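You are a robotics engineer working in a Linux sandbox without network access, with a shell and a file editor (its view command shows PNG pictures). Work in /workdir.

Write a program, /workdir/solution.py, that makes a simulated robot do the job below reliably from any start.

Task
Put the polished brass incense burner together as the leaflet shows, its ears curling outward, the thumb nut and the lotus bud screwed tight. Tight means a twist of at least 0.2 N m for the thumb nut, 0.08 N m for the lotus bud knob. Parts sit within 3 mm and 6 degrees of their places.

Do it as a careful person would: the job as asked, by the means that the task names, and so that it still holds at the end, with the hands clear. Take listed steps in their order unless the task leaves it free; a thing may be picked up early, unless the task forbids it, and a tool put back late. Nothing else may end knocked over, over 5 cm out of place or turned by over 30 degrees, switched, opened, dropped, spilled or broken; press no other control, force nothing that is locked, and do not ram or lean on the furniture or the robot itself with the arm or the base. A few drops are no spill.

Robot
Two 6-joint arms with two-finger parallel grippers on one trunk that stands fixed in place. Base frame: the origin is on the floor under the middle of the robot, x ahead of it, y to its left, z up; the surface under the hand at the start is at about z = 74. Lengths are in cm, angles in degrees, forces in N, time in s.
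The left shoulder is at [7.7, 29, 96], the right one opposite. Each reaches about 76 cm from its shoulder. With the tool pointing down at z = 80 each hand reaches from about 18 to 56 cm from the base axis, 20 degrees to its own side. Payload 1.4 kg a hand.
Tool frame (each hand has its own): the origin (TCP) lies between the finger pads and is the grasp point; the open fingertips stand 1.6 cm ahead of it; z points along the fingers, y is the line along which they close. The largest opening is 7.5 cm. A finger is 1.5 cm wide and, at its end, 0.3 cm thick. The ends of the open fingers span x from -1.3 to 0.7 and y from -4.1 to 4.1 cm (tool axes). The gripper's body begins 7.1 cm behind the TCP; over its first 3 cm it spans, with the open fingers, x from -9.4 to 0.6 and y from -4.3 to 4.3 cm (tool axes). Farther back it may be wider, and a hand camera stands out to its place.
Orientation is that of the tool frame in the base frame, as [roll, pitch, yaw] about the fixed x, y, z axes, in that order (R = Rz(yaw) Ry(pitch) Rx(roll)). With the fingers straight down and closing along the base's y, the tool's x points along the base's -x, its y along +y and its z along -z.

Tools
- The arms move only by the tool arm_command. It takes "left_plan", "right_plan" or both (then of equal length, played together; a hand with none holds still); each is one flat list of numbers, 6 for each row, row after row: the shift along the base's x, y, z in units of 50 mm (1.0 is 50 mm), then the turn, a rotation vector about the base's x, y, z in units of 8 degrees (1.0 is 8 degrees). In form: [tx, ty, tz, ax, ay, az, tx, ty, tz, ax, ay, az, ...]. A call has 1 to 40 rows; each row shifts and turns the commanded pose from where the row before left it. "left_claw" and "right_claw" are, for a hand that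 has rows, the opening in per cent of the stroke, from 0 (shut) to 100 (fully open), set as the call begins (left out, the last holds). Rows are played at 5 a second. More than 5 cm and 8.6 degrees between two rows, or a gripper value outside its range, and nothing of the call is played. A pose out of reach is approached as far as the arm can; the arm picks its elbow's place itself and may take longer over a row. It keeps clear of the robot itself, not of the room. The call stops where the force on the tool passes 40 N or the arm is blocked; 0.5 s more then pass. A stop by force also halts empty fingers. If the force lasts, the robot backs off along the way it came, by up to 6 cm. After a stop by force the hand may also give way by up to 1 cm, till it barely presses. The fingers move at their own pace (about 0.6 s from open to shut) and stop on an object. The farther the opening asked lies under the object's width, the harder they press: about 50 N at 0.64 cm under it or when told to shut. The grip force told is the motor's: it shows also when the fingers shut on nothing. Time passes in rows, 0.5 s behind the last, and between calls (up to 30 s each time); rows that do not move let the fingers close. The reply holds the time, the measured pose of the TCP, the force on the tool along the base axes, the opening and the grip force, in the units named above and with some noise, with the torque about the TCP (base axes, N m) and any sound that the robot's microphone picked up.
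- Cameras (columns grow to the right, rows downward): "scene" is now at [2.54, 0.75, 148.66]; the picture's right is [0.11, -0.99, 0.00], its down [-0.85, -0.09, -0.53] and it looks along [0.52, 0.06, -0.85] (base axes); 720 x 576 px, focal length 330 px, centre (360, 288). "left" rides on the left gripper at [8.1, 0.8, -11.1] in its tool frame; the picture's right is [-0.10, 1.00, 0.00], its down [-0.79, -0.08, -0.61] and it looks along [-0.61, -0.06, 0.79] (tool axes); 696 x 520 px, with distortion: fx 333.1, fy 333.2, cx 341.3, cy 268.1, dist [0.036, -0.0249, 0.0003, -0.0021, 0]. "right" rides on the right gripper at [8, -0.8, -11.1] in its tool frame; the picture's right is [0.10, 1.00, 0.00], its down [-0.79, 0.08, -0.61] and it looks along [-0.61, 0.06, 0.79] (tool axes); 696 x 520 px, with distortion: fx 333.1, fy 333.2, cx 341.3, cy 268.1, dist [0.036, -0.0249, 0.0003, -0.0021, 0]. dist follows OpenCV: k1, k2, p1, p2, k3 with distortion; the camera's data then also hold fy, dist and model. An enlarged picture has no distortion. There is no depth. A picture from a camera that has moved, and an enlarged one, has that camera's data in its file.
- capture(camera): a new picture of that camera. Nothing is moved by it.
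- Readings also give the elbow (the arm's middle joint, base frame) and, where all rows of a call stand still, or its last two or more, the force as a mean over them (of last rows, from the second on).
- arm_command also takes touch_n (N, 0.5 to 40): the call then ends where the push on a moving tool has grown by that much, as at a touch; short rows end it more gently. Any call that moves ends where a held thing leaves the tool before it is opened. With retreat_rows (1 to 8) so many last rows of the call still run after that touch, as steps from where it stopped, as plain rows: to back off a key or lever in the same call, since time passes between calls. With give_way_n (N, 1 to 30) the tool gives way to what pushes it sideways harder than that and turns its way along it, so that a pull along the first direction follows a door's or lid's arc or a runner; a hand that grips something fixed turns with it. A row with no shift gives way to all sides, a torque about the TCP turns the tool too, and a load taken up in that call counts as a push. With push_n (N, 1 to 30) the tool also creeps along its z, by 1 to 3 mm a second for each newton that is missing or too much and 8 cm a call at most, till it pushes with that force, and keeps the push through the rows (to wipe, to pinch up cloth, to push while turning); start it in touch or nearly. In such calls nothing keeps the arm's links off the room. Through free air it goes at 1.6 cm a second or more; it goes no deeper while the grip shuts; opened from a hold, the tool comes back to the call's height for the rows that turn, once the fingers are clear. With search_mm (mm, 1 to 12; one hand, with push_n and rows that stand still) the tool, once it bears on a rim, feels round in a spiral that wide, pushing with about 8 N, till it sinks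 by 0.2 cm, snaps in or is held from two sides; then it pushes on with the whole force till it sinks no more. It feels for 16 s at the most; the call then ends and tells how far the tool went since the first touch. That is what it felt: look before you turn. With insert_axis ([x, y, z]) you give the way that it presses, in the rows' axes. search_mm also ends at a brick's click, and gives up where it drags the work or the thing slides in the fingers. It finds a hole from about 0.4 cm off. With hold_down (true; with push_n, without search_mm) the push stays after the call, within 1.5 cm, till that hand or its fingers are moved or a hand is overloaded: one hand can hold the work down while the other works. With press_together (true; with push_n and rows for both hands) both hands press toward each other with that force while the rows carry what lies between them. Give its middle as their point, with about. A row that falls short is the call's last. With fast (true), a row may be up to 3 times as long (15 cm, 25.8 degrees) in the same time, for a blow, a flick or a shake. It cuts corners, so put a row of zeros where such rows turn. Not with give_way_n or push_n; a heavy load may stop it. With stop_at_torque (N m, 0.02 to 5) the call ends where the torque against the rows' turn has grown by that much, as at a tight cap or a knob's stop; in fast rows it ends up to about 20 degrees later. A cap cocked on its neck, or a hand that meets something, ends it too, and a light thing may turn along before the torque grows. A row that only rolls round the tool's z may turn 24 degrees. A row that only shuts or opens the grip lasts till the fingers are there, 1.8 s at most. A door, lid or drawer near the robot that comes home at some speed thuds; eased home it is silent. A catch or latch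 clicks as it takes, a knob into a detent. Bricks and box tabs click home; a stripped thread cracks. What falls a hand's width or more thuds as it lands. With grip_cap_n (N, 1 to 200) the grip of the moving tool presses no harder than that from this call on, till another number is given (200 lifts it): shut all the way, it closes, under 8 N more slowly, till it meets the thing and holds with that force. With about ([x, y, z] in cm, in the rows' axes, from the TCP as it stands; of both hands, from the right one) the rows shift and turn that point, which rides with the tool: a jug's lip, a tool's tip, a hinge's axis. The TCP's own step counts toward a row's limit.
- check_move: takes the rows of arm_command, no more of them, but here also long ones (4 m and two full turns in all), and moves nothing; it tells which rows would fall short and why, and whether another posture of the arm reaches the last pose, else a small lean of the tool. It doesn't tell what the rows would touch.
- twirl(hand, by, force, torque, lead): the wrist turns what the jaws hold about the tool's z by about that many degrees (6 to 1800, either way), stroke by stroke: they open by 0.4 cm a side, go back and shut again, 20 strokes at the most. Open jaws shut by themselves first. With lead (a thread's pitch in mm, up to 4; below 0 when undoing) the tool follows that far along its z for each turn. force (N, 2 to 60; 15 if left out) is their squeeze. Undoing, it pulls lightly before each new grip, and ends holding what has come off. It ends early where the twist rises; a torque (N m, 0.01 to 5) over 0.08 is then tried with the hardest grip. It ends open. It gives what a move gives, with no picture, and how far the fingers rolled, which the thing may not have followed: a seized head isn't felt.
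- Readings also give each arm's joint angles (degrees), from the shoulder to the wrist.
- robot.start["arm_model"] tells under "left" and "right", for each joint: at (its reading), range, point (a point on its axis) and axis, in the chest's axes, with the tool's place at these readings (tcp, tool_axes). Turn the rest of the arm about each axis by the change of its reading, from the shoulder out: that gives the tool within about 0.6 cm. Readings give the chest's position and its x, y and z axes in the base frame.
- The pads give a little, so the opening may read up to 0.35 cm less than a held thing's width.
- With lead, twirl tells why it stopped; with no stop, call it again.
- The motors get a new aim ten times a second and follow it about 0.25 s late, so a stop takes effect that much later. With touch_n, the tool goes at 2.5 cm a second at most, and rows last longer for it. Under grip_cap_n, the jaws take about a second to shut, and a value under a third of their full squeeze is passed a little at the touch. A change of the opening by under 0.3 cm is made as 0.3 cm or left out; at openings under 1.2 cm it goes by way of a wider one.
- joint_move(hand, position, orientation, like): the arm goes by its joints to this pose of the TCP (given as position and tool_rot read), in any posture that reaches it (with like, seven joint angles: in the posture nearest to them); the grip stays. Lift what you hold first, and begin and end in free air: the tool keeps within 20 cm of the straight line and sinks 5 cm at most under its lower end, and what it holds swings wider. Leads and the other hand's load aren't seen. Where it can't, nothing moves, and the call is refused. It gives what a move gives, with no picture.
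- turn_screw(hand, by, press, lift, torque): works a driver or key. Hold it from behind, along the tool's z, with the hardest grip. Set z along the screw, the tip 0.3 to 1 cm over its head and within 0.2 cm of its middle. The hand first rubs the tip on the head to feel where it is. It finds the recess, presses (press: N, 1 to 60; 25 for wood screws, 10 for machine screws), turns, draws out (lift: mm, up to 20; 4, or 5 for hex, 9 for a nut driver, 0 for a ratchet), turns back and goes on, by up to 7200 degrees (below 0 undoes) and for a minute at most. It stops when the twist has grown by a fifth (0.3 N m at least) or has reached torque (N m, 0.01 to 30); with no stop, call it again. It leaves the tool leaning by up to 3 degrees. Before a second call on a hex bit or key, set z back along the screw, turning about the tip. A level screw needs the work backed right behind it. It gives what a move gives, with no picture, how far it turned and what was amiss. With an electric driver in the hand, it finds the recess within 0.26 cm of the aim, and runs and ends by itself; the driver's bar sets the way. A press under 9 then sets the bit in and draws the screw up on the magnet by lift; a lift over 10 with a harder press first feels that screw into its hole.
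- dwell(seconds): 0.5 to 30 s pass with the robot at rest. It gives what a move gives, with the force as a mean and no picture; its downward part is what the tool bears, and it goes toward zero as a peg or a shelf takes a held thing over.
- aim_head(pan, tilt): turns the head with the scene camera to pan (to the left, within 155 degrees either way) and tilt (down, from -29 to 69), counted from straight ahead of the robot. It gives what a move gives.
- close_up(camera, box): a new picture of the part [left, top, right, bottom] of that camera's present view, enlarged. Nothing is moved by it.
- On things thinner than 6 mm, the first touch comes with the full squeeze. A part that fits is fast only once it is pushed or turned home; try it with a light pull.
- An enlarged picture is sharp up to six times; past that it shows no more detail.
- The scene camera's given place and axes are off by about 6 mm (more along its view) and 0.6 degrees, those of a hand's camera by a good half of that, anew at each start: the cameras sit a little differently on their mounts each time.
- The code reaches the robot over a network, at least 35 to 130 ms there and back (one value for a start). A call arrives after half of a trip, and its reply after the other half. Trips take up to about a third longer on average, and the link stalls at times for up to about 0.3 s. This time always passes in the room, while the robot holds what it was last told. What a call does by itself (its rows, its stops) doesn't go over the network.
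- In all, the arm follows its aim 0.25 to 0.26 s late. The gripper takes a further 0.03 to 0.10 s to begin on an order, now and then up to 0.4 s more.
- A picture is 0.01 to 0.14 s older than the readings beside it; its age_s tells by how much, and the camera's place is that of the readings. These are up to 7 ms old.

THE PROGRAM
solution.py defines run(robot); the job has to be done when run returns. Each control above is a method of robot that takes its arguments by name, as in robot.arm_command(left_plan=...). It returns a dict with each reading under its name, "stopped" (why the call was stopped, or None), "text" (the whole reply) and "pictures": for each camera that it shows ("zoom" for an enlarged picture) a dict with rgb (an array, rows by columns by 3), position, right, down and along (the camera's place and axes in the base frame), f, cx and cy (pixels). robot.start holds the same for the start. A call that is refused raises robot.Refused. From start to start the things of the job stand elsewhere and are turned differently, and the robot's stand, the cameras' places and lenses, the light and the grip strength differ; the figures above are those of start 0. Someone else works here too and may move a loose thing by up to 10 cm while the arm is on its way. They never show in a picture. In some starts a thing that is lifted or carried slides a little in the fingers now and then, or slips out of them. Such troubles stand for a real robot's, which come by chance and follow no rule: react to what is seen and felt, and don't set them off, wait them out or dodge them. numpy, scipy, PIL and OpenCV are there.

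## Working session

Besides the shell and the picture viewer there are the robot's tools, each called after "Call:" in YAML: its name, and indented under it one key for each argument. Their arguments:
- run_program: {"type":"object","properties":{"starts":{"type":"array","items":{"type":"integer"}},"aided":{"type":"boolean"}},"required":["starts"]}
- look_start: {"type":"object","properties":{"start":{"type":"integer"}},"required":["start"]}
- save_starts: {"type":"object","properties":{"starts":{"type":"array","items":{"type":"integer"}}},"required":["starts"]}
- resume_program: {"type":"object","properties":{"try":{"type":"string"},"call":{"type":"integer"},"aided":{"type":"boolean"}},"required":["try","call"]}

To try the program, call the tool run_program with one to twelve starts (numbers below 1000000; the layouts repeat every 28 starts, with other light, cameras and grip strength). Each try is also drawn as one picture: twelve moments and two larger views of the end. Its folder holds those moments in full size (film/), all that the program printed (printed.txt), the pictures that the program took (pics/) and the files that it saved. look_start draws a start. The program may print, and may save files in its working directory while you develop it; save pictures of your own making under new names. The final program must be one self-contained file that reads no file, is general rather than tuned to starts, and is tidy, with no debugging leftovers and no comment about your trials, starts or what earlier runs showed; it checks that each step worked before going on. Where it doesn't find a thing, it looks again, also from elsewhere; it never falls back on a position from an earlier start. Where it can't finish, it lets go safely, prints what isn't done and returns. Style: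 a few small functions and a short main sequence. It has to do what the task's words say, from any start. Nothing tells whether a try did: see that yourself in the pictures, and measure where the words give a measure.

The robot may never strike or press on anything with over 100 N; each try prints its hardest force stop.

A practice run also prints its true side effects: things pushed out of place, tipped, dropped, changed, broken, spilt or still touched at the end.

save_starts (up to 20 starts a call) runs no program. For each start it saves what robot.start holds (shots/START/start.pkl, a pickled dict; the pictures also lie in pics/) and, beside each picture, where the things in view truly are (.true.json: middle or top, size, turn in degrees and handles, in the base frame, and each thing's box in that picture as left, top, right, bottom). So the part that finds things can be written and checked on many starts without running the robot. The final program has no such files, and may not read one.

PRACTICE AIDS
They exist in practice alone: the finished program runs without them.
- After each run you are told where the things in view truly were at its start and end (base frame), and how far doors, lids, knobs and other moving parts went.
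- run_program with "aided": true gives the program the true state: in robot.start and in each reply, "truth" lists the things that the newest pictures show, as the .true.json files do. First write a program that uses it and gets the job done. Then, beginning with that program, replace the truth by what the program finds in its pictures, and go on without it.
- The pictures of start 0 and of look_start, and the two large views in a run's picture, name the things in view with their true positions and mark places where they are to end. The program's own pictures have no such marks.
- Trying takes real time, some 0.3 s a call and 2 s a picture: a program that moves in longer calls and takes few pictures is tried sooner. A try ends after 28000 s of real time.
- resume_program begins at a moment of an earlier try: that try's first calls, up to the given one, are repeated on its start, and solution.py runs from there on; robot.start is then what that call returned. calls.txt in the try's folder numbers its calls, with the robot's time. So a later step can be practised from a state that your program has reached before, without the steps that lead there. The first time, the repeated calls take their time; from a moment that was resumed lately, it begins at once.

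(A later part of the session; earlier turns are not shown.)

```bash
cd /workdir && cat src/f_job.py
```

```text
# The job

WORK = pose([28.3, -8.5, TABLE], turn(Z, 116))  # the plinth's pose at which the hands reach every seat
TRIES = [np.r_[shift * turn(Z, way) @ X, 0, 0, np.radians(yaw)]  # steps from a seat at which a part is let down in turn
         for shift, way, yaw in ((0, 0, 0), (0.04, 0, 0), (0.16, 116, 4), (0.16, 296, -4), (0.16, 26, -4), (0.16, 206, 4))]


def levelled(T, height):
    return pose([*T[:2, 3], height], turn(Z, np.degrees(np.arctan2(T[1, 0], T[0, 0]))))


def drawn(T, x):
    return pose([x, *T[1:3, 3]], T[:3, :3])


class Job:
    def __init__(self, robot):
        self.robot, self.parts = robot, burner()
        self.hands = [Hand(robot, side) for side in ("left", "right")]
        self.plinth, self.built, self.holders, self.spots = self.parts[0], [], [], []
        self.troubled, self.radius = False, 3.5  # whether the last step failed; how far off a first look seeks a part
        self.placed = None  # once the part in work has been let go on the burner: its plan, and its seat on its base

    def other(self, hand):
        return self.hands[hand is self.hands[0]]

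    def around(self, *but):
        return [body for body in self.parts + self.holders if body.T is not None and body not in but]

    def obstacles(self, but, *points):
        return cKDTree(np.concatenate([np.zeros((1, 3)), *points, *[body.cloud() for body in self.around(but)]]))

    def on_burner(self, T):
        return bool(self.built) and T is not None and norm((T - self.plinth.T)[:2, 3]) < 9 and T[2, 3] > TABLE + 1.5

    def final(self, part):
        """The part's pose in the burner, whether it is there yet or not."""
        return part.T if part in self.built else self.final(part.base) @ part.seat

    def seats(self, part):
        """The poses that the part may end in. A plinth that stands far off is first drawn nearer. An ear leaves the other one
        the socket that it sits in, or that it faces from its holder."""
        if part is self.plinth:
            return np.array([WORK if part.T[0, 3] < 55.5 else drawn(part.T, 46)])
        seats = [T @ part.seat for T in spun(self.final(part.base), ROUND if part.symmetry is ROUND else BOTH)]
        for twin in self.around(part):
            if twin in self.parts and twin.flat and part.flat and (twin in self.built or twin.mesh is not twin.shape):
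                seats = [min(seats, key=lambda T: T[:3, 0] @ twin.T[:3, 0])]
        return np.array(seats)

    def giving(self):
        """The gripper that holds a part out, if one does."""
        return [Body(mesh, hand.pose()) for hand in self.hands if hand.held for mesh in (Mesh(*fingers(hand.gap)), PALM)]

    def plan(self, part, free, regrips=3):
        part.T, tree, seats = evened(part), self.obstacles(part), self.seats(part)
        if self.giving():
            worth = np.minimum(taking_worth(self.other(free[0]), free[0], seats), facing_worth(free[0], part.T[None], part.takes))
            plan = best_grasp(free[0], part, tree, seats, worth, 0)
        else:
            plan = best_plan(part, self.hands, free, tree, seats, self.spots, regrips)
        if plan.grasp is None:
            raise Trouble(f"the {part.name} can't be reached")
        dbg('plan', part.name, round(float(plan.merit), 2), plan.hand.side, plan.regrips, 'use', plan.use, *[np.degrees(plan.hand.joints(T)).round().astype(int) for T in (plan.start @ plan.take, plan.goal @ plan.grasp)], plan.goal[:3, 3].round(), plan.goal[:3, 2].round(1))  # dbg
        return plan

    # Moving through the air

    def travel(self, hand, goal):
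        """Goes to the goal by the joints, in an arch high enough to clear what stands on the table."""
        other = self.other(hand)
        tree, points = self.obstacles(hand.held, apply(other.pose(), other.cloud(other.gap))), hand.cloud(hand.gap)
        t = np.linspace(0, 1, 21)
        share = np.clip(1.3 * t - 0.15, 0, 1)[:, None]
        level = [hand.tool(q) for q in (1 - share) * hand.angles(hand.pose()) + share * hand.angles(goal)]
        enough = min(2.5, *[0.8 * hand.clearance(tree, points, T) for T in (level[0], goal)])
        paths = []
        for height in (0, 3, 6, 9, 12, 16):
            arch = [raised(T, height * min(1, 5 * s, 5 - 5 * s)) for T, s in zip(level, t)]
            arch = [hand.tool(np.clip(hand.angles(T), *LIMITS)) for T in arch[1:-1]] + [goal]
            room = min(min(hand.clearance(tree, points, T), apply(T, points)[:, 2].min() - TABLE - 0.5) for T in arch[1:-2])
            paths.append((min(enough, room) - height / 1000, arch))
        dbg('travel', hand.side, goal[:3, 3], np.degrees(hand.joints(goal)).round(), [round(float(p[0]), 1) for p in paths], level=2)  # dbg
        hand.move(max(paths, key=lambda path: path[0])[1], 2.5 if hand.held else 4)

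    def park(self, hand, elsewhere=False):
        """Takes the hand out of the head's sight of the table."""
        side = np.sign(hand.base[1])
        T = aimed([16, 56 * side, 102], 68 * side) if elsewhere else aimed([26, 44 * side, 98], 30 * side)
        if norm(difference(hand.pose(), T)[:3]) > 6:
            self.travel(hand, T)

    def lookout(self, hand, lean=45):
        """The hand's pose beside the burner in which its camera looks across at it."""
        side, middle = np.sign(hand.base[1]), (self.plinth.T if self.built else WORK)[:3, 3]
        poses = [about(middle, turn(Z, -side * swing)) @ aimed(middle + [4, 22 * side, 21], -93 * side, lean) for swing in within(30)]
        return poses[np.argmax(np.minimum(hand.ease(np.array(poses)), 0.7) - np.abs(within(30)) / 100)]

    def watch(self, hand, lean=45):
        T = self.lookout(hand, lean)
        if norm(difference(hand.pose(), T) * [1, 1, 1, 10, 10, 10]) > 4.5:
            self.travel(hand, T)
            hand.grip(7.5)

    # Seeing

    def find_burner(self, view, mask):
        """Finds the burner, as far as it is built, and moves what is on it along."""
        parts = self.built + [part for part in self.parts if part not in self.built and self.placed and self.on_burner(part.T)]
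        local = [inv(self.plinth.T) @ part.T for part in parts]
        whole = Mesh(*[apply(T, stack) for T, part in zip(local, self.built) for stack in part.shape.stacks])
        _, found = find(view, mask, Body(whole, self.plinth.T), [(whole, UP, ROUND)])
        if found is not None:
            found = min(spun(levelled(found, TABLE), BOTH), key=lambda T: norm(difference(T, self.plinth.T)))
            dbg('burner', dd(self.plinth.T, found))  # dbg
            for T, part in zip(local, parts):
                part.T = found @ T
        for part in parts:
            mask[silhouette(view, part, 0.5)] = 0

    def survey(self, elsewhere=False):
        """Finds the burner and the loose parts from the head."""
        for hand in self.hands:
            self.park(hand, elsewhere)
        view = head_view(self.robot)
        mask, self.spots = brass(view), bare_spots(view)
        if self.built:
            self.find_burner(view, mask)
        for holder in self.holders:
            _, holder.T = match(view, mask, holder.mesh, likeliest(view, holder, [holder.T], (), 2.5)[0])
        loose = [part for part in self.parts if part not in self.built]
        for part in sorted(loose, key=lambda p: (-max(p.shape.breadth, 3), p is loose[0])):
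            mesh, T = find(view, mask, part, part.rests, part.props)
            if T is not None or not self.on_burner(part.T):
                part.mesh, part.T = mesh, T
        dbg_view('survey', [view], self.around())  # dbg
        dbg('survey', len(self.spots), [(p.name[:6], None if p.T is None else p.middle().round().tolist() + [round(float(p.T[2, 2]), 2)]) for p in self.parts if p not in self.built])  # dbg

    def search(self, part):
        """Looks with each hand's camera for a part that the head doesn't see."""
        for hand in self.hands:
            if part.T is None:
                self.park(self.other(hand))
                self.watch(hand, 20)
                view = hand.picture(apply(WORK, [(0, 0, 0), (-3, -6, 0)]), 15)
                if self.built:
                    register(view, self.built, [], 3)
                mask = brass(view)
                for body in self.around():
                    mask[silhouette(view, body, 0.6)] = 0
                part.mesh, part.T = find(view, mask, part, part.rests, part.props)
                dbg_view('search', [view], self.around())  # dbg
        if part.T is None:
            raise Trouble(f"the {part.name} is not in sight")

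    def look(self, hand, part, radius):
        """Finds a part in the hand's picture, and gives the view with the pose that it has by the part."""
        view = hand.picture(part.cloud(), radius)
        others = [body for body in self.around(part) + self.giving() if norm(body.middle() - part.middle()) < 14]
        shown = see_loose(view, part, others, radius).share
        dbg_view('look ' + part.name, [view], [part], others)  # dbg
        dbg('look', part.name, round(shown, 2), 'jump', dd(hand.pose(), view.fingers.T), 'part', part.middle(), part.T[:3, 2], part.T[2, 1].round(3), dbg_truth(self, part))  # dbg
        if shown < 0.56:
            raise Trouble(f"the {part.name} is not where it was")
        if norm((view.fingers.T - hand.read)[:2, 3]) > 3.5:  # more than the readings are ever off: the part has been moved
            shift = pose((hand.pose() - view.fingers.T)[:3, 3] * [1, 1, 0])
            view.T, part.T = shift @ view.T, shift @ part.T
        return view

    def observe(self, hand, part, radius):
        """Finds the part, held over the burner or standing on it, in the pictures of both hands."""
        helper, before = self.other(hand), hand.pose()
        if hand.held:
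            hand.check_grip(part)
            part.T = before @ inv(hand.grasp)
        points = np.concatenate([part.cloud(), part.base.cloud()])
        own = hand.picture(points, radius)
        side = helper.picture(points if part.symmetry is ROUND else np.concatenate([points, self.plinth.cloud()]), radius)
        built = sorted(self.built, key=lambda body: body is not part.base)
        burner = [Body(body.mesh, body.T) for body in built]
        seen = Body(part.mesh, part.T)
        match = locate(own, side, seen, burner, bool(hand.held), radius)
        seen.name = part.name  # dbg
        dbg_view('observe ' + part.name, [own, side], [seen, *burner], [own.fingers])  # dbg
        dbg('observe', match.of_views, match.of_bodies[:2], 'jump', dd(before, own.fingers.T), 'slid', dd(inv(hand.grasp), inv(own.fingers.T) @ seen.T) if hand.held else '')  # dbg
        if match.of_views.min() < 0.52 or match.of_bodies[0] < 0.4:
            raise Trouble(f"the {part.name} is not seen where it should be")
        for body, fitted in zip([part, *built], [seen, *burner]):
            body.T = fitted.T
        hand.learn(own)
        helper.learn(side)
        if hand.held:
            hand.grasp = inv(part.T) @ hand.pose()

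    # Taking and setting down

    def hover(self, plan, part, regrips):
        """Brings the plan's hand over the part, planning anew by what it sees. Gives the last plan."""
        hand = plan.hand
        hand.grip(opening(part))
        for _ in range(4):
            self.travel(hand, vantage(plan, part, self.obstacles(part)))
            hand.learn(self.look(hand, part, self.radius))
            plan = self.plan(part, [hand], regrips)
            off = difference(hand.pose(), backed(plan.start @ plan.take, 5.5))
            if norm(off[:3]) < 2.5 + ASIDE * edge_on(plan, part) and norm(off[3:]) < 0.25:
                return plan
        raise Trouble(f"the hand doesn't come to rest over the {part.name}")

    def pick(self, part, regrips=3):
        """Grips the part with the free hand that is better placed. Gives the plan."""
        self.search(part)
        plan = self.plan(part, [hand for hand in self.hands if not hand.held], regrips)
        hand = plan.hand
        if not self.giving():
            self.park(self.other(hand))
        plan = self.hover(plan, part, regrips)
        part.T = plan.start
        hand.reach(backed(part.T @ plan.take, 5.5 if edge_on(plan, part) else 2.5), 0.4)
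        if not edge_on(plan, part):
            hand.learn(self.look(hand, part, 1.2))
        if part.T[:3, 2] @ plan.start[:3, 2] < 0.85:
            raise Trouble(f"the {part.name} lies otherwise than it seemed to")
        take = evened(part) @ plan.take
        if plan.use == SEAT:
            hand.reach(take, 0.2)
        else:
            hand.grip(opening(part, plan.use))
            hand.reach(backed(take, 2.5), 0.15)
            hand.move([take, raised(take, -0.6)], 1, gain=0)
        hand.grip(0)
        dbg('grip', part.name, hand.gap, hand.reply[hand.side + '_gripper_force'], dd(take, hand.pose()))  # dbg
        hand.check_grip(part)
        if part.mesh is not part.shape:
            self.holders.append(Body(Mesh(HOLDER), part.T))
        part.mesh = part.shape
        hand.take(part, plan.grasp)
        return plan

    def lift(self, hand, height):
        hand.move(hand.line(raised(hand.pose(), height)), 1)
        dbg('lift', hand.gap, np.degrees(hand.droop - hand.empty_droop))  # dbg
        hand.check_grip(hand.held)

    def release(self, hand):
        """Lets go of a part that has come to rest, and draws back."""
        part, T = hand.held, hand.pose()
        part.T = T @ inv(hand.grasp)
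        hand.unload()
        hand.move([T], gain=0)
        hand.grip(part.width + 1.2)
        hand.move(hand.line(backed(hand.pose(), 5.5)), 1.5)

    def sink(self, hand, seat, depth):
        """Lets the held part straight down till it is depth cm over the seat, or till it catches. Gives its height."""
        above, step = hand.height(seat), np.clip(hand.held.entry / 3, 0.6, 1.2) if depth >= 0 else 1.2
        while True:
            goal = max(above - step, depth - 0.4)
            hand.move(hand.line(raised(seat, goal) @ hand.grasp), 0.25, gain=0)
            above = hand.height(seat)
            dbg('   sink', round(goal, 2), dd(seat, hand.pose() @ inv(hand.grasp)), hand.gap)  # dbg
            if above < depth + 0.1 or above > goal + 0.55 * step:
                return above

    def hand_over(self, giver):
        """Passes the held part to the other hand. Gives that hand's plan."""
        part, hand = giver.held, self.other(giver)
        self.travel(giver, meeting(giver, hand, self.obstacles(part), self.seats(part)))
        giver.check_grip(part)
        part.T, error = giver.pose() @ inv(giver.grasp), hand.error
        plan = self.pick(part)
        self.release(giver)
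        self.park(giver)
        hand.error = error
        return plan

    def put_down(self, hand, goal):
        """Sets the held part down on the table."""
        part = hand.held
        self.park(self.other(hand))
        self.travel(hand, raised(goal @ hand.grasp, 3))
        self.sink(hand, goal, -3)
        self.release(hand)
        part.T = settled(part, part.T)
        self.spots = [spot for spot in self.spots if norm(spot - part.middle()) > 8]
        view = self.look(hand, part, 2.5)
        part.T = settled(part, hand.pose() @ inv(view.fingers.T) @ part.T)

    def let_go(self, hand):
        """Leaves the hand empty and drawn back. What it still holds is set down on the table first."""
        part = hand.held
        if part and hand.holds(part) and part.lays:
            self.lift(hand, 2 + part.entry * self.on_burner(hand.pose() @ inv(hand.grasp)))
            self.put_down(hand, nearest_lay_down(hand, self.obstacles(part), self.spots))
        elif part and hand.holds(part):
            self.release(hand)
        elif part or hand.gap < 7:
            if part:
                hand.unload()
            hand.grip(min(7.5, hand.gap + 1.5))
            hand.move(hand.line(backed(hand.pose(), 3)), 1.5, gain=0)

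    def take_up(self, part, regrips):
        """Lifts the part and, if it needs another grip, sets it down where it can get that. Gives the plan."""
        plan = self.pick(part, regrips)
        self.lift(plan.hand, 4 + part.entry * self.on_burner(part.T))
        if plan.regrips:
            self.put_down(plan.hand, plan.goal)
        return plan

    def fetch(self, part):
        """Gets the part into a hand in a grasp that suits its seat. Gives the plan."""
        regrips = 3
        for _ in range(6):
            plan = self.take_up(part, regrips)
            if not plan.regrips:
                return self.hand_over(plan.hand) if plan.use == OFFER else plan
            regrips = plan.regrips - 1
        raise Trouble(f"no grip on the {part.name} suits its seat")

    def stand_up(self, part):
        """Sets a part that lies on its foot, so that it can't roll off the table while others are taken from beside it."""
        for regrips in (2, 1, 1):
            if part.T is not None and abs(part.T[2, 2]) < 0.3:
                self.take_up(part, regrips)

    def recover(self, attempt):
        """Empties the hands and finds everything anew. Each third time it looks from elsewhere, and farther round."""
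        for hand in sorted(self.hands, key=lambda hand: hand.held is not None):
            self.let_go(hand)
        self.survey(elsewhere=attempt % 3 == 2)
        self.radius = 6 if attempt % 3 == 2 else 3.5

    # Building

    def plinth_miss(self):
        """How far the plinth is from its working place, 10 degrees counting as 1.5 cm."""
        self.search(self.plinth)
        self.plinth.T = min(spun(levelled(self.plinth.T, TABLE), BOTH), key=lambda T: norm(difference(T, WORK)))
        return norm(difference(self.plinth.T, WORK) * [1, 1, 0, 0, 0, 9])

    def drag(self, hand, goal):
        """Takes the tool to the goal, aiming beyond it by as much as its load holds it back."""
        lag = np.zeros(3)
        for _ in range(3):
            hand.move(hand.line(pose(lag) @ goal), 1.2, gain=0)
            lag = np.clip(lag + 0.7 * (goal - hand.pose())[:3, 3] * [1, 1, 0], -3, 3)
        dbg('drag', dd(goal, hand.pose()), lag)  # dbg

    def bring_plinth(self):
        """Slides the plinth to where both hands reach over it, bearing most of its weight."""
        for allowed in (1.5, 2.2, 2.8):
            if self.plinth_miss() < allowed:
                return
            plan = self.pick(self.plinth)
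            for T in (drawn(self.plinth.T, plan.goal[0, 3]), plan.goal):
                self.drag(plan.hand, T @ plan.grasp)
            self.release(plan.hand)
            self.survey()
        if self.plinth_miss() > 3:
            raise Trouble("the plinth doesn't get to where the hands reach over it")

    def align(self, hand, seat):
        """Brings the held part just over its seat."""
        part = hand.held
        goal = raised(seat, part.entry + 0.7)
        for _ in range(4):
            hand.reach(goal @ hand.grasp, 0.15)
            self.observe(hand, part, 1.2)
            miss = difference(part.T, goal)
            dbg('   miss', miss[:3], np.degrees(miss[3:]))  # dbg
            if norm(miss[:3]) < 0.4 and norm(miss[3:]) < 0.04:
                return
        raise Trouble(f"the {part.name} doesn't stay over its place")

    def feel_in(self, hand, seat):
        """Lets the held part down into its seat, or onto the start of its thread. Where it catches, it is rubbed round
        lightly, then lifted a little and tried beside."""
        part, depth, above = hand.held, THREAD * (hand.held.twist > 0), hand.held.entry - 0.15
        for T in (nudged(seat, step) for step in TRIES):
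            hand.reach(raised(T, above + 0.35) @ hand.grasp, 0.1)
            above = self.sink(hand, T, depth)
            if above > depth + 0.12:
                hand.rub(raised(T, above) @ hand.grasp)
                dbg('   rub', dd(seat, hand.pose() @ inv(hand.grasp)))  # dbg
                self.sink(hand, T, depth)
            self.observe(hand, part, 0.8)
            dbg('   seated', dd(seat, part.T), dbg_truth(self, part))  # dbg
            above = hand.height(seat)
            if norm((part.T - seat)[:2, 3]) > 0.6:
                break
            if above < depth + min(0.35, (part.entry - depth) / 2):
                return
        raise Trouble(f"the {part.name} doesn't go in")

    def sweep(self, hand, part, seat):
        """Turns the hand over the seat to learn what keeps it on the thread's axis through a stroke.
        Gives the joint aims for an angle of the stroke, a height over the seat and a push."""
        stations, extra = (STROKE, STROKE / 2, 0), []
        for angle in stations:
            T = raised(spun(seat, [-angle])[0], part.entry + 1.5)
            hand.move([T @ hand.grasp])
            self.observe(hand, part, 1.5)
            extra.append(hand.aim_for(T @ hand.grasp) - hand.angles(T @ hand.grasp))
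        extra = np.polyfit(stations, extra, 2)

        def aim(angle, height, press=0):
            T = raised(spun(seat, [-angle])[0], height) @ hand.grasp
            return hand.angles(T) + np.polyval(extra, angle) + hand.bearing(T, inv(hand.grasp)[:3, 3], -press)
        return aim

    def stroke(self, hand, part, aim, height, degrees, twist):
        """Grips, presses and turns. Gives how far it turned before the twist stopped it."""
        press = part.press if height < THREAD / 2 else LIGHT
        hand.play([aim(0, height)] * 4, gap=0)
        hand.check_grip(part)
        hand.play([aim(0, height, share * press) for share in (0.4, 0.8, 1)])
        angles = np.linspace(0, degrees, int(degrees / 7.2) + 1)
        if hand.play([aim(angle, height, press) for angle in angles], stop_at_torque=twist):
            degrees = min(degrees - 1, degrees - np.degrees(aim(degrees, height) - hand.aim)[5])
        dbg('   stroke', round(height, 2), round(degrees), hand.reply[hand.side + '_ft_force'], hand.reply[hand.side + '_torque'], hand.gap, dbg_truth(self, part))  # dbg
        hand.play([aim(degrees, height)] * 2)
        return degrees

    def swing_back(self, hand, part, aim, height, degrees):
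        """Lets go after a stroke and turns back, over the part."""
        hand.play([aim(degrees, height + up) for up in (0, 0, 0, 0.9, 1.8)], gap=part.width + 1.2)
        hand.play([aim(angle, height + 1.8) for angle in np.linspace(degrees, 0, int(abs(degrees) / 18) + 2)], fast=True)

    def screw(self, plan, part, seat, aim):
        """Turns the part down its thread till its twist stops two strokes running, then gives it a firm last turn."""
        hand, stops, height = plan.hand, 0, max(0, (part.T - seat)[2, 3])
        for count in range(1, 25):
            if not hand.holds(part):
                hand.grasp = plan.grasp
                hand.settle([aim(0, height + up) for up in (1.8, 1.2, 0.6, 0)])
            degrees = self.stroke(hand, part, aim, height, *((45, 1.5 * part.twist) if stops == 2 else (STROKE, part.twist)))
            self.swing_back(hand, part, aim, height, degrees)
            height = max(0, height - PITCH * degrees / 360)
            part.T = raised(seat, height)
            if stops == 2:
                return hand.move(hand.line(backed(hand.pose(), 3.5)), 1.5)
            stops = stops + 1 if degrees < (60 if stops else STROKE) else 0
            if count % 7 == 0:
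                self.observe(hand, part, 1)
                height = max(0, (part.T - seat)[2, 3])
                dbg('   height', dd(seat, part.T))  # dbg
                if height > THREAD - 0.15:
                    raise Trouble(f"the {part.name} doesn't go down its thread")
        raise Trouble(f"the {part.name} doesn't get tight")

    def confirm(self, hand, part, seat):
        """Checks that the part, let go, sits in its seat."""
        self.observe(hand, part, 1.5)
        miss, self.placed = difference(seat, part.T), None
        dbg('   confirm', dd(seat, part.T), dbg_truth(self, part))  # dbg
        if norm(miss[:2]) > 0.6 or miss[2] > 0.3 or norm(miss[3:5]) > 0.12:
            raise Trouble(f"the {part.name} doesn't sit in its place")
        part.T = levelled(part.T, part.T[2, 3])

    def approach(self, hand, part, seat):
        self.travel(hand, raised(seat, part.entry + 2.5) @ hand.grasp)
        self.watch(self.other(hand))
        self.observe(hand, part, self.radius + 0.5)

    def insert(self, hand, part, seat):
        """Puts the held part in its seat, or on the start of its thread. Gives the aims for its strokes."""
        for tries_left in (2, 1, 0):
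            try:
                self.approach(hand, part, seat)
                aim = self.sweep(hand, part, seat) if part.twist else None
                self.align(hand, seat)
                self.feel_in(hand, seat)
                return aim
            except Trouble as trouble:
                dbg('AGAIN', trouble)  # dbg
                if not (tries_left and hand.holds(part)):
                    raise trouble
                self.lift(hand, max(1, part.entry + 2 - hand.height(seat)))

    def install(self, part):
        plan = self.fetch(part)
        hand, seat = plan.hand, plan.goal
        aim = self.insert(hand, part, seat)
        self.placed = plan, inv(part.base.T) @ seat
        if part.twist:
            hand.unload()
            self.screw(plan, part, seat, aim)
        else:
            self.release(hand)
        self.confirm(hand, part, seat)

    def resume(self, part):
        """Goes on with a part that has been let go on the burner. If one like it lies on the table, that is taken next."""
        placed = plan, local = self.placed
        hand, seat = plan.hand, part.base.T @ local
        if not self.on_burner(part.T):
            self.placed, part.mesh, part.T = None, part.shape, seat
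        hand.grip(opening(part))
        self.approach(hand, part, seat)
        if part.twist and norm((part.T - seat)[:3, 3]) < THREAD + 0.1:
            self.placed = placed
            self.screw(plan, part, seat, self.sweep(hand, part, seat))
        self.confirm(hand, part, seat)

    def add(self, part):
        if part is self.plinth:
            self.bring_plinth()
        elif self.placed:
            self.resume(part)
        else:
            self.install(part)
        self.built.append(part)
        checkpoint(self, part.name.replace(' ', '_'))  # dbg
```

```bash
cd /workdir && cat src/g_run.py
```

```text
def persist(job, step, part, attempts=12):
    """Does a step, with a fresh look and a new try each time that it fails. Tells whether it worked."""
    job.radius = 3.5
    for attempt in range(attempts):
        try:
            if job.troubled:
                job.recover(attempt)
            step(part)
            job.troubled = False
            return True
        except Trouble as trouble:
            job.troubled = True
            print(f"Trying again: {trouble}.")
            dbg('TROUBLE', trouble)  # dbg
    return False


def build(job, *parts):
    return all(persist(job, job.add, part) for part in parts)


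def clear_hands(job):
    for hand in job.hands:
        for step in (job.let_go, job.park):
            try:
                step(hand)
            except Trouble as trouble:
                print(f"While drawing back, {trouble}.")


def run(robot):
    job = Job(robot)
    job.survey()
    for hand in job.hands:
        hand.calibrate()
    checkpoint(job, 'survey')  # dbg
    plinth, stem, bowl, nut, *ears, lid, bud = job.parts
    if build(job, plinth, stem, bowl):
        persist(job, job.stand_up, bud, attempts=3)
        build(job, nut, *ears, lid, bud)
    clear_hands(job)
    undone = [part.name for part in job.parts if part not in job.built]
    print("Not in place: " + ", ".join(undone) + "." if undone else "The incense burner is put together.")
```

```bash
cd /workdir && cat src/c_parts.py src/c_z_find.py src/d_b_sight.py
```

```text
# The parts. Each one's frame has its origin in the middle of its foot and z upward, as it sits in the burner.

TABLE = 74.0
PAD = 0.7  # how far ahead of the TCP the fingers hold
LIGHT = 4  # N, the push that lets a thread take


def mouth(x, y, z, at=0.0):
    return box(x, y, z, z + 0.005, at)[1:]


def stud(r, z0, z1):
    return lathe([(0, z0), (r, z0), (r, z1 - 0.1), (r - 0.08, z1), (0, z1)], 16)


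def turned(profile):
    return lathe([(0, profile[0][1]), *profile, (0, profile[-1][1])])


def spun(T, angles):
    """T turned about its own z by each of the angles."""
    return [T @ pose(rotation=turn(Z, angle)) for angle in angles]


def grasps(pads, leans):
    """Tool poses that close along the y of one of the pads' frames, leaning from its z by each of the angles."""
    return [T @ pose(rotation=turn(Y, angle) @ DOWN) @ pose(-PAD * Z) for T in pads for angle in leans]


def within(degrees, of=0):
    return range(of - degrees, of + degrees + 1, 5)


def resting(mesh, rotation, yaws):
    """Poses in which the shape, turned so, rests on z = 0 with its middle over the origin."""
    points = mesh.faces.reshape(-1, 3) @ rotation.T
    T = pose(-np.r_[(rotation @ mesh.middle)[:2], points[:, 2].min()], rotation)
    return [pose(rotation=turn(Z, yaw)) @ T for yaw in yaws]


class Part(Body):
    """weight: N. width: across the grip. holds: grasps for its seat, offers: those that hold it out to the other hand, and
    carries: others; each is the tool's pose, or a pair of that as the fingers close and as they then hold. symmetry: the turns
    about its z that leave it alike. rests: the ways it stands or lies, as (shape, rotation, yaws), and props: other ways it
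    may be found. lays: the rotations it can be set down in. seat: its pose on its base, and entry: how far above that it
    meets the base. twist (N m) and press (N): what screws it tight."""

    def __init__(self, name, shape, weight, width, holds, symmetry, rests, lays, base=None, seat=None, entry=0, twist=0, press=0,
                 offers=(), carries=(), props=()):
        super().__init__(shape)
        self.name, self.shape, self.weight, self.width = name, shape, weight, width
        self.takes, self.grasps = np.stack([np.broadcast_to(hold, (2, 4, 4)) for hold in (*holds, *offers, *carries)], axis=1)
        self.uses = np.repeat([SEAT, OFFER, CARRY], [len(holds), len(offers), len(carries)])
        self.thinnest = min(width, np.ptp(shape.cloud[:, 1]))
        self.symmetry, self.rests, self.props, self.lays = symmetry, rests, props, lays
        self.base, self.seat, self.entry, self.twist, self.press = base, seat, entry, twist, press
        self.flat, self.reversible = self.thinnest < width / 2, any(rest[1] is OVER for rest in rests)


SEAT, OFFER, CARRY = range(3)
ROUND, HALF, BOTH, ANY = range(0, 360, 15), range(0, 180, 15), (0, 180), (0,)
UP, LEANING, LYING, SLUMPED, OVER = (turn(Y, angle) for angle in (0, 8, 87, 98.5, 180))
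FINGER = np.array([[(x1, y1, z), (x0, y1, z), (x0, y0, z), (x1, y0, z)] for z, x0, x1, y0, y1 in (
    (-5.7, -9.0, 0.52, 0.37, 2.6), (-3.27, -4.82, 0.55, 0.2, 1.6), (-1.57, -3.12, 0.62, 0.06, 0.78),
    (-0.07, -1.91, 0.56, 0, 0.5), (1.45, -0.58, 0.54, 0, 0.27))])
HOLDER = apply(pose(rotation=turn(Y, -3)), box(2.54, 2.32, 0, 1.8))


def fingers(gap):
    finger = FINGER + gap / 2 * Y
    return [capped(finger), capped(finger[:, ::-1] * [1, -1, 1])]


def make_plinth():
    """Held by its post."""
    shape = Mesh(box(13.95, 9.87, 0, 1.3), box(11.48, 7.61, 1.3, 2.02), box(1.18, 0.62, 2.02, 8.05), stud(0.29, 8.05, 10.04))
    return Part("plinth", shape, 14, 0.9, grasps(spun(pose(5.5 * Z), range(0, 360, 90)), within(55)), ANY, [(shape, UP, HALF)], [])


def make_stem(plinth):
    """Held by its upper flange."""
    shape = Mesh(turned([(2.69, 0), (2.69, 0.4), (1.48, 0.97), (1.32, 1.5), (1.735, 1.5), (1.735, 2.67), (1.3, 2.67), (1.56, 3.23),
                         (2.09, 3.69), (2.1, 4)]), mouth(1.27, 0.77, 4))
    rests = [(shape, UP, HALF), (shape, SLUMPED, ROUND), (shape, OVER, ANY)]
    return Part("stem", shape, 3.6, 4.2, grasps(spun(pose(3.75 * Z), range(0, 360, 30)), within(135)), BOTH, rests, [UP, SLUMPED],
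                plinth, pose(2.07 * Z), 7.97)


def make_bowl(plinth):
    """Held by its rim. Far away, the fingers may meet the rim askew, and the bowl rights itself in them."""
    profile = [(2.2, 0), (3.58, 0.5), (4.59, 1.08), (5.21, 1.75), (5.73, 2.35), (5.9, 2.95), (5.86, 3.55), (5.57, 4.15), (4.96, 4.73),
               (4.64, 5.12), (4.75, 6.6), (4.37, 6.6), (4.45, 5.18), (5.2, 4.1), (5.45, 3.1), (5, 2), (3.9, 1.2), (1.33, 0.9),
               (1.33, 2.48)]
    shape = Mesh(turned(profile), mouth(1.2, 0.72, 2.48), *[box(1.8, 1.17, 2.57, 4.75, x) for x in (-6.5, 6.5)],
                 *[mouth(1.08, 0.62, 4.75, x) for x in (-6.7, 6.7)])
    rim = [[T for around in spun(pose(), HALF) for T in spun(around @ pose([0, 4.5, 6.3], turn(X, -skew)), BOTH)]
           for skew in (0, 18, 33)]
    holds = [pair for askew in rim for pair in zip(grasps(askew, within(50)), grasps(rim[0], within(50)))]
    return Part("bowl", shape, 9, 0.5, holds, BOTH, [(shape, UP, HALF)], [UP], plinth, pose(6.05 * Z), 4.0,
                props=[(shape, turn(turn(Z, way) @ X, 18), HALF) for way in range(0, 360, 60)])


def make_nut(bowl):
    """Held by its knurled head."""
    shape = Mesh(turned([(0.78, 0), (0.78, 1.46), (1.36, 1.46), (1.345, 2.86), (0.8, 2.94)]))
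    holds = grasps(spun(pose(2.5 * Z), BOTH), within(120)) + grasps(spun(pose(1.8 * Z), BOTH), within(55, 180))
    rests = [(shape, UP, ANY), (shape, LYING, ROUND), (shape, OVER, ANY)]
    return Part("thumb nut", shape, 1, 2.8, holds, ROUND, rests, [LEANING, LYING, turn(Y, 112)],
                bowl, pose(2.45 * Z), 1.45, 0.26, LIGHT)


def pinches(x, z, run):
    """The ways in which the fingertips pinch a flat thing, from all round its run at that place. Each is the tool's pose as
    the fingers close, and once the thing has righted itself in them."""
    def tool(roll, way, lean):
        tips = pose([x, 0, z], turn(Y, run) @ turn(Z, roll) @ turn(X, 90) @ turn(Z, way)) @ pose(-0.28 * Z, turn(Y, lean) @ DOWN)
        return tips @ pose([0.55 * np.clip(lean / 26, -1, 1), 0, -1.45])

    return [(tool(roll, way, lean), tool(90 * round(roll / 90), way, lean))
            for roll, way, lean in product(range(0, 360, 30), (90, 270), range(-39, 27, 13))]


def make_ear(name, bowl):
    """Held at its curl, by the back and the underside, which are parallel. Where it lies, one hand pinches its tang and
    holds it out to the other. The other pinches only take it to where it lies handier."""
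    back = [(-0.41, 0), (-0.47, 1.94), (-0.7, 2.09), (-0.71, 3.55), (-0.05, 5.47), (0.32, 5.98), (1.51, 6.99), (1.95, 7.07),
            (2.72, 6.89), (3.06, 6.61), (3.22, 5.89)]
    under = [(0.38, 0), (0.38, 1.95), (0.72, 2.1), (0.8, 3.39), (1.21, 4.59), (1.5, 4.99), (2.05, 5.4), (2.29, 5.4),
             (2.67, 5.21), (2.95, 5.34), (3.18, 5.58)]
    plate = capped([[(a, 0.275, b), (c, 0.275, d), (c, -0.275, d), (a, -0.275, b)] for (a, b), (c, d) in zip(under, back)])
    shape, flat, on_edge = Mesh(plate), [turn(X, 90), turn(X, -90)], [turn(Y, -110), turn(Y, 63)]
    curl, tang = pose([2.2, 0, 6.15], turn(Y, 49)), pinches(-0.03, 1.1, 0)
    rests = [(Mesh(plate, HOLDER), turn(Y, 3), ROUND), *[(shape, rotation, ROUND) for rotation in flat + on_edge]]
    props = [(shape, turn(Y, rise) @ turn(X, roll) @ on_edge[0], ROUND)
             for rise in (0, -15, 15, -30, -45, 30, -60) for roll in range(0, 360, 20)]
    return Part(name, shape, 0.5, 2.1, grasps(spun(curl, (90, 270)), within(45)), ANY, rests,
                flat + [turn(X, 25) @ rotation for rotation in on_edge], bowl, pose([6.72, 0, 2.97]), 1.8, props=props,
                offers=[(take, grasp) for take, grasp in tang if grasp[:3, 2] @ curl[:3, 2] > -0.2],
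                carries=tang + pinches(0.25, 4.1, 18) + pinches(2.1, 6.1, 49) + pinches(1.96, 6.3, 76))


def make_lid(bowl):
    """Held by its boss."""
    shape = Mesh(turned([(4.26, 0), (4.26, 0.7), (4.87, 0.7), (4.88, 0.96), (4.36, 1.11), (4.19, 1.7), (4.03, 2.1), (3.78, 2.4),
                         (3.22, 2.7), (2.38, 3.0), (1.62, 3.3), (1.3, 3.44), (1.27, 4.78)]), stud(0.25, 4.78, 5.67))
    return Part("lid", shape, 3.3, 2.6, grasps([pose(4.45 * Z)], within(45)), ROUND, [(shape, UP, ANY)], [UP],
                bowl, pose(5.9 * Z), 0.7)


def make_bud(lid):
    """Held by its belly, and pressed hard while it is tightened, or the lid would turn along."""
    shape = Mesh(turned([(1.09, 0), (1.09, 0.3), (0.73, 0.68), (1.18, 1.22), (1.32, 1.5), (1.35, 2), (1.33, 2.41), (1.17, 2.69),
                         (0.91, 3.1), (0.63, 3.48), (0.02, 4.01)]))
    rests = [(shape, UP, ANY), (shape, LYING, ROUND)]
    return Part("lotus bud", shape, 1.1, 2.7, grasps(spun(pose(2.05 * Z), BOTH), within(135)), ROUND, rests, [LEANING, LYING],
                lid, pose(4.78 * Z), 0.9, 0.12, 14, props=[(shape, turn(Y, 122), ROUND)])


def burner():
    """The parts, in the order of the leaflet."""
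    plinth = make_plinth()
    bowl = make_bowl(plinth)
    lid = make_lid(bowl)
    ears = make_ear("first ear", bowl), make_ear("second ear", bowl)
    return [plinth, make_stem(plinth), bowl, make_nut(bowl), *ears, lid, make_bud(lid)]


# Finding the parts on the table

def brass(view):
    """1 where the picture shows brass over the table."""
    hue, saturation, value = cv2.split(cv2.cvtColor(cv2.GaussianBlur(view.rgb, (0, 0), 1.0), cv2.COLOR_RGB2HSV))
    x, y, _ = view.at_height(np.indices(view.size).T, TABLE).transpose(2, 0, 1)
    golden = (hue > 26) & (hue < 68) & (saturation > np.where(value > 235, 0.15, 0.35)) & (value > 45)
    return np.float32(golden & (x > 16) & (x < 74) & (y > -60) & (y < 65))


def silhouette(view, body, margin=0.0):
    mask = np.zeros(view.size[::-1], np.uint8)
    for face in np.int32(view.pixels(apply(body.T, body.mesh.faces)) + 0.5):
        cv2.fillConvexPoly(mask, face, 1)
    width = 2 * round(margin * view.f / view.depth(body.middle())) + 1
    return cv2.dilate(mask, np.ones((width, width), np.uint8)) > 0


def is_brass(view, mask, body):
    """Whether the body shows some brass, which an ear that mirrors the red board does along its edge alone."""
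    return mask[silhouette(view, body)].sum() * (view.depth(body.middle()) / view.f) ** 2 > 0.6


def brass_spots(view, mask, size):
    """The pixels round which the mask looks most like a lone patch of that size."""
    width = size * view.f / view.depth(view.at_height(view.size / 2, TABLE))
    near, around = (cv2.GaussianBlur(mask, (0, 0), k * width) for k in (0.3, 0.6))
    merit, spots = np.where(near > 0.1, 2 + near - (1.6 if size < 4 else 0.6) * around, 0).astype(np.float32), []
    while merit.max() > 0 and len(spots) < 2 + 25 / size:
        spots.append(cv2.minMaxLoc(merit)[3])
        cv2.circle(merit, spots[-1], int(max(0.6 * width, 40)), 0, -1)
    return np.array(spots).reshape(-1, 2)


def match(view, mask, mesh, T):
    """Fits the shape, starting from T and resting on the table. Gives a score and its pose."""
    body = Body(mesh, T)
    for reaches in ((8, 5), (4, 3, 2)):
        middle = body.middle()
        height = middle[2] - body.cloud()[:, 2].min() + TABLE + 0.4
        body.T = pose(view.at_height(view.pixels(middle), height) - middle) @ body.T
        shown = fit([view], [body], {body: doubt(1, 0.3, 4 if mesh.size > 9 else 8, 20)}, (), reaches).share
    beyond = mask[silhouette(view, body, 0.8) & ~silhouette(view, body, 0.2)].sum() / (mask[silhouette(view, body)].sum() + 1)
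    return (shown - min(beyond, 1) / 2) * is_brass(view, mask, body), body.T


def find(view, mask, last, rests, props=()):
    """The shape and pose that best match a brass patch, of the last known ones and of the ways a thing may rest or,
    less likely, be propped. The pose is None if none does."""
    spots = [spot for spot in brass_spots(view, mask, rests[0][0].breadth) if view.at_height(spot, TABLE + 3)[0] < 68]
    matches = [(0.5, rests[0][0], None)]
    if last.T is not None:
        score, T = match(view, mask, last.mesh, last.T)
        matches.append((score + 0.05, last.mesh, T))
    for count, (mesh, rotation, yaws) in enumerate([*rests, *props]):
        if max(m[0] for m in matches) > 0.75 and (mesh.size > 5 or len(matches) == 2):
            break
        lying = resting(mesh, rotation, yaws)
        height = apply(lying[0], mesh.middle)[2]
        poses = [pose(view.at_height(spot, TABLE + 0.4 + height) - height * Z) @ T for spot in spots for T in lying]
        for T in likeliest(view, Body(mesh), poses, (), 1.5 + 0.3 * mesh.size)[:4]:
            score, T = match(view, mask, mesh, T)
            matches.append((score - 0.06 * (count >= len(rests)), mesh, T))
    _, mesh, T = max(matches, key=lambda m: m[0])
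    dbg('find', np.round(sorted([m[0] for m in matches])[::-1][:3], 2), level=2)  # dbg
    if T is not None:
        mask[silhouette(view, Body(mesh, T), 0.4)] = 0
    return mesh, T


def head_view(robot):
    """The table in four enlarged pictures of the head camera, joined into one."""
    robot.aim_head(pan=0, tilt=58)
    whole = View(robot.capture(camera="scene")["pictures"]["scene"])
    corners = np.array([(80, 72, TABLE), (45, -50, TABLE), (17, 0, TABLE)])
    (left, top), (right, _), (_, bottom) = whole.pixels(corners).astype(int).tolist()
    width = (right - left) // 10 * 5
    height = width * 4 // 5
    tiles = [[robot.close_up(camera="scene", box=[u, v, u + width, v + height])["pictures"]["zoom"] for u in (left, left + width)]
             for v in (top, top + height)]
    rgb = np.vstack([np.hstack([tile["rgb"] for tile in row]) for row in tiles])
    return View({**tiles[0][0], "rgb": rgb[:len(rgb) * (bottom - top) // (2 * height)]})


def bare_spots(view):
    """Places where the view shows the bare green table."""
    hue, saturation, _ = cv2.split(cv2.cvtColor(view.rgb, cv2.COLOR_RGB2HSV))
    bare = cv2.erode(np.uint8((hue > 75) & (hue < 200) & (saturation > 0.1)), np.ones((9, 9), np.uint8))
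    ring = 3 * np.array([turn(Z, angle) @ X for angle in ROUND] + [0 * X])
    return [p for p in np.mgrid[26:48:5, -40:51:5, TABLE:TABLE + 1].reshape(3, -1).T
            if bare[tuple(np.clip(view.pixels(p + ring), 0, view.size - 1).astype(int).T[::-1])].all()]


# Seeing from the hands

LEEWAY = doubt(1, 1, 3, 3)  # of a hand view's pose


def shifted(view, bodies, others, starts, radius):
    """The view's poses, each shifted to where the bodies' edges match best, the likeliest first."""
    view.T, tries = starts[len(starts) // 2], []
    edges = outline(view, bodies, others)
    for view.T in starts:
        score, shift = best_shift(view, bodies[0], edges, radius)
        tries.append((score, pose(-shift) @ view.T))
    return [T for _, T in sorted(tries, key=lambda t: -t[0])]


def register(view, bodies, others, radius, side=None, load=None):
    """Finds a hand view's true pose from bodies whose places are known, and from its hand's load as a side view shows it."""
    start, others, steps = view.T, [view.fingers, *others], np.linspace(-1, 1, 7) * radius
    carried = [Body(load.mesh, load.T)] if load else []

    def guesses():
        turns = [about(bodies[0].middle(), turn(Z, 2.5 * a) @ turn(start[:3, 0], 1.2 * b)) for a in steps for b in steps[::3]]
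        starts = [T @ pose(0.65 * d * start[:3, 2]) @ start for T in turns for d in steps]
        yield from shifted(view, bodies, [load] * len(carried) + others, starts, radius)[:4]
        if load:
            ray = unit(carried[0].middle() - side.T[:3, 3])
            _, shift = best_shift(side, carried[0], outline(side, carried, bodies), radius)
            yield from shifted(view, bodies, [load, *others], [pose(shift + 0.6 * d * ray) @ start for d in steps], 0.1 * radius)[:2]

    best_fit(*(([view, side], [load, *bodies]) if load else ([view], bodies)), view, guesses(), LEEWAY, others, (20, 12, 6, 3))


def see_loose(view, part, others, radius):
    """Finds a hand view's true pose from a part on the table, and how that part lies: it may be the other way up, or propped."""
    camera, start, middle = view.T, part.T, part.middle()

    def guesses():
        turns = Rot.from_rotvec(np.radians(list(product(range(-40, 41, 16), range(-40, 41, 16), (-14, 0, 14))))).as_matrix()
        yield from likeliest(view, part, [about(middle, R) @ start for R in turns], [view.fingers], radius)[:8]

    def fitted(T):
        view.T, part.T = camera, T
        register(view, [part], others, radius)
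        if part.symmetry is BOTH and settable(part, part.T):
            part.T = likeliest(view, part, spun(part.T, within(85)), [view.fingers], 0.1)[0]
        loose = {view: doubt(1, 1, 2, 2), part: doubt(0.2, 0.2, 5 if part.base else 0.2, 5)}
        return fit([view], [part], loose, [view.fingers, *others], (10, 6, 4, 2.5)), view.T, part.T

    tries = [fitted(start)]
    if part.reversible:
        flipped = fitted(start @ about(part.shape.middle, OVER))
        tries += [flipped] if flipped[0].share > 0.68 else []
    if max(t[0].share for t in tries) < 0.72 and part.mesh is part.shape and part.base:
        view.T, part.T = camera, start
        best_fit([view], [part], part, guesses(), doubt(1, 1, 10, 10), [view.fingers, *others], (20, 12, 6, 3))
        tipped = fitted(pose(middle - part.middle()) @ part.T)
        tries += [tipped] if is_brass(view, brass(view), part) else []
    match, view.T, part.T = max(tries, key=lambda t: t[0].support)
    return match


def see_held(view, part):
    """Finds how the part lies in the fingers, which it may have slid or swung in."""
    pads, start = view.fingers.T @ pose(PAD * Z), part.T

    def guesses():
        swings = [pads @ pose(rotation=turn(Y, angle)) @ inv(pads) @ start for angle in range(-24, 25, 8)]
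        yield from likeliest(view, part, [raised(T, -drop) for T in swings for drop in (0, 0.7, 1.4)], [view.fingers], 1)[:3]

    best_fit([view], [part], part, guesses(), doubt(0.3, 0.3, 4, 4), [view.fingers], (14, 8, 4))
    return Rider(view, part.mesh, part.T)


def locate(own, side, part, burner, held, radius):
    """Finds the true poses of a part at the burner and of the views of both hands. The burner's first body stays where it is."""
    register(side, burner, [own.fingers, part], max(radius, 2.5))
    if held:
        load = see_held(own, part)
        register(own, burner, [], radius, side, load)
        part.T = load.T
    else:
        register(own, [*burner, part], [], radius)
    loose = {own: LEEWAY, side: LEEWAY, part: doubt(0.3, 0.3, 3, 3), **{body: doubt(0.1, 0.1, 0.5, 2) for body in burner[1:]}}
    return fit([own, side], [part, *burner], loose, [own.fingers, side.fingers], (14, 8, 4, 2.5))
```

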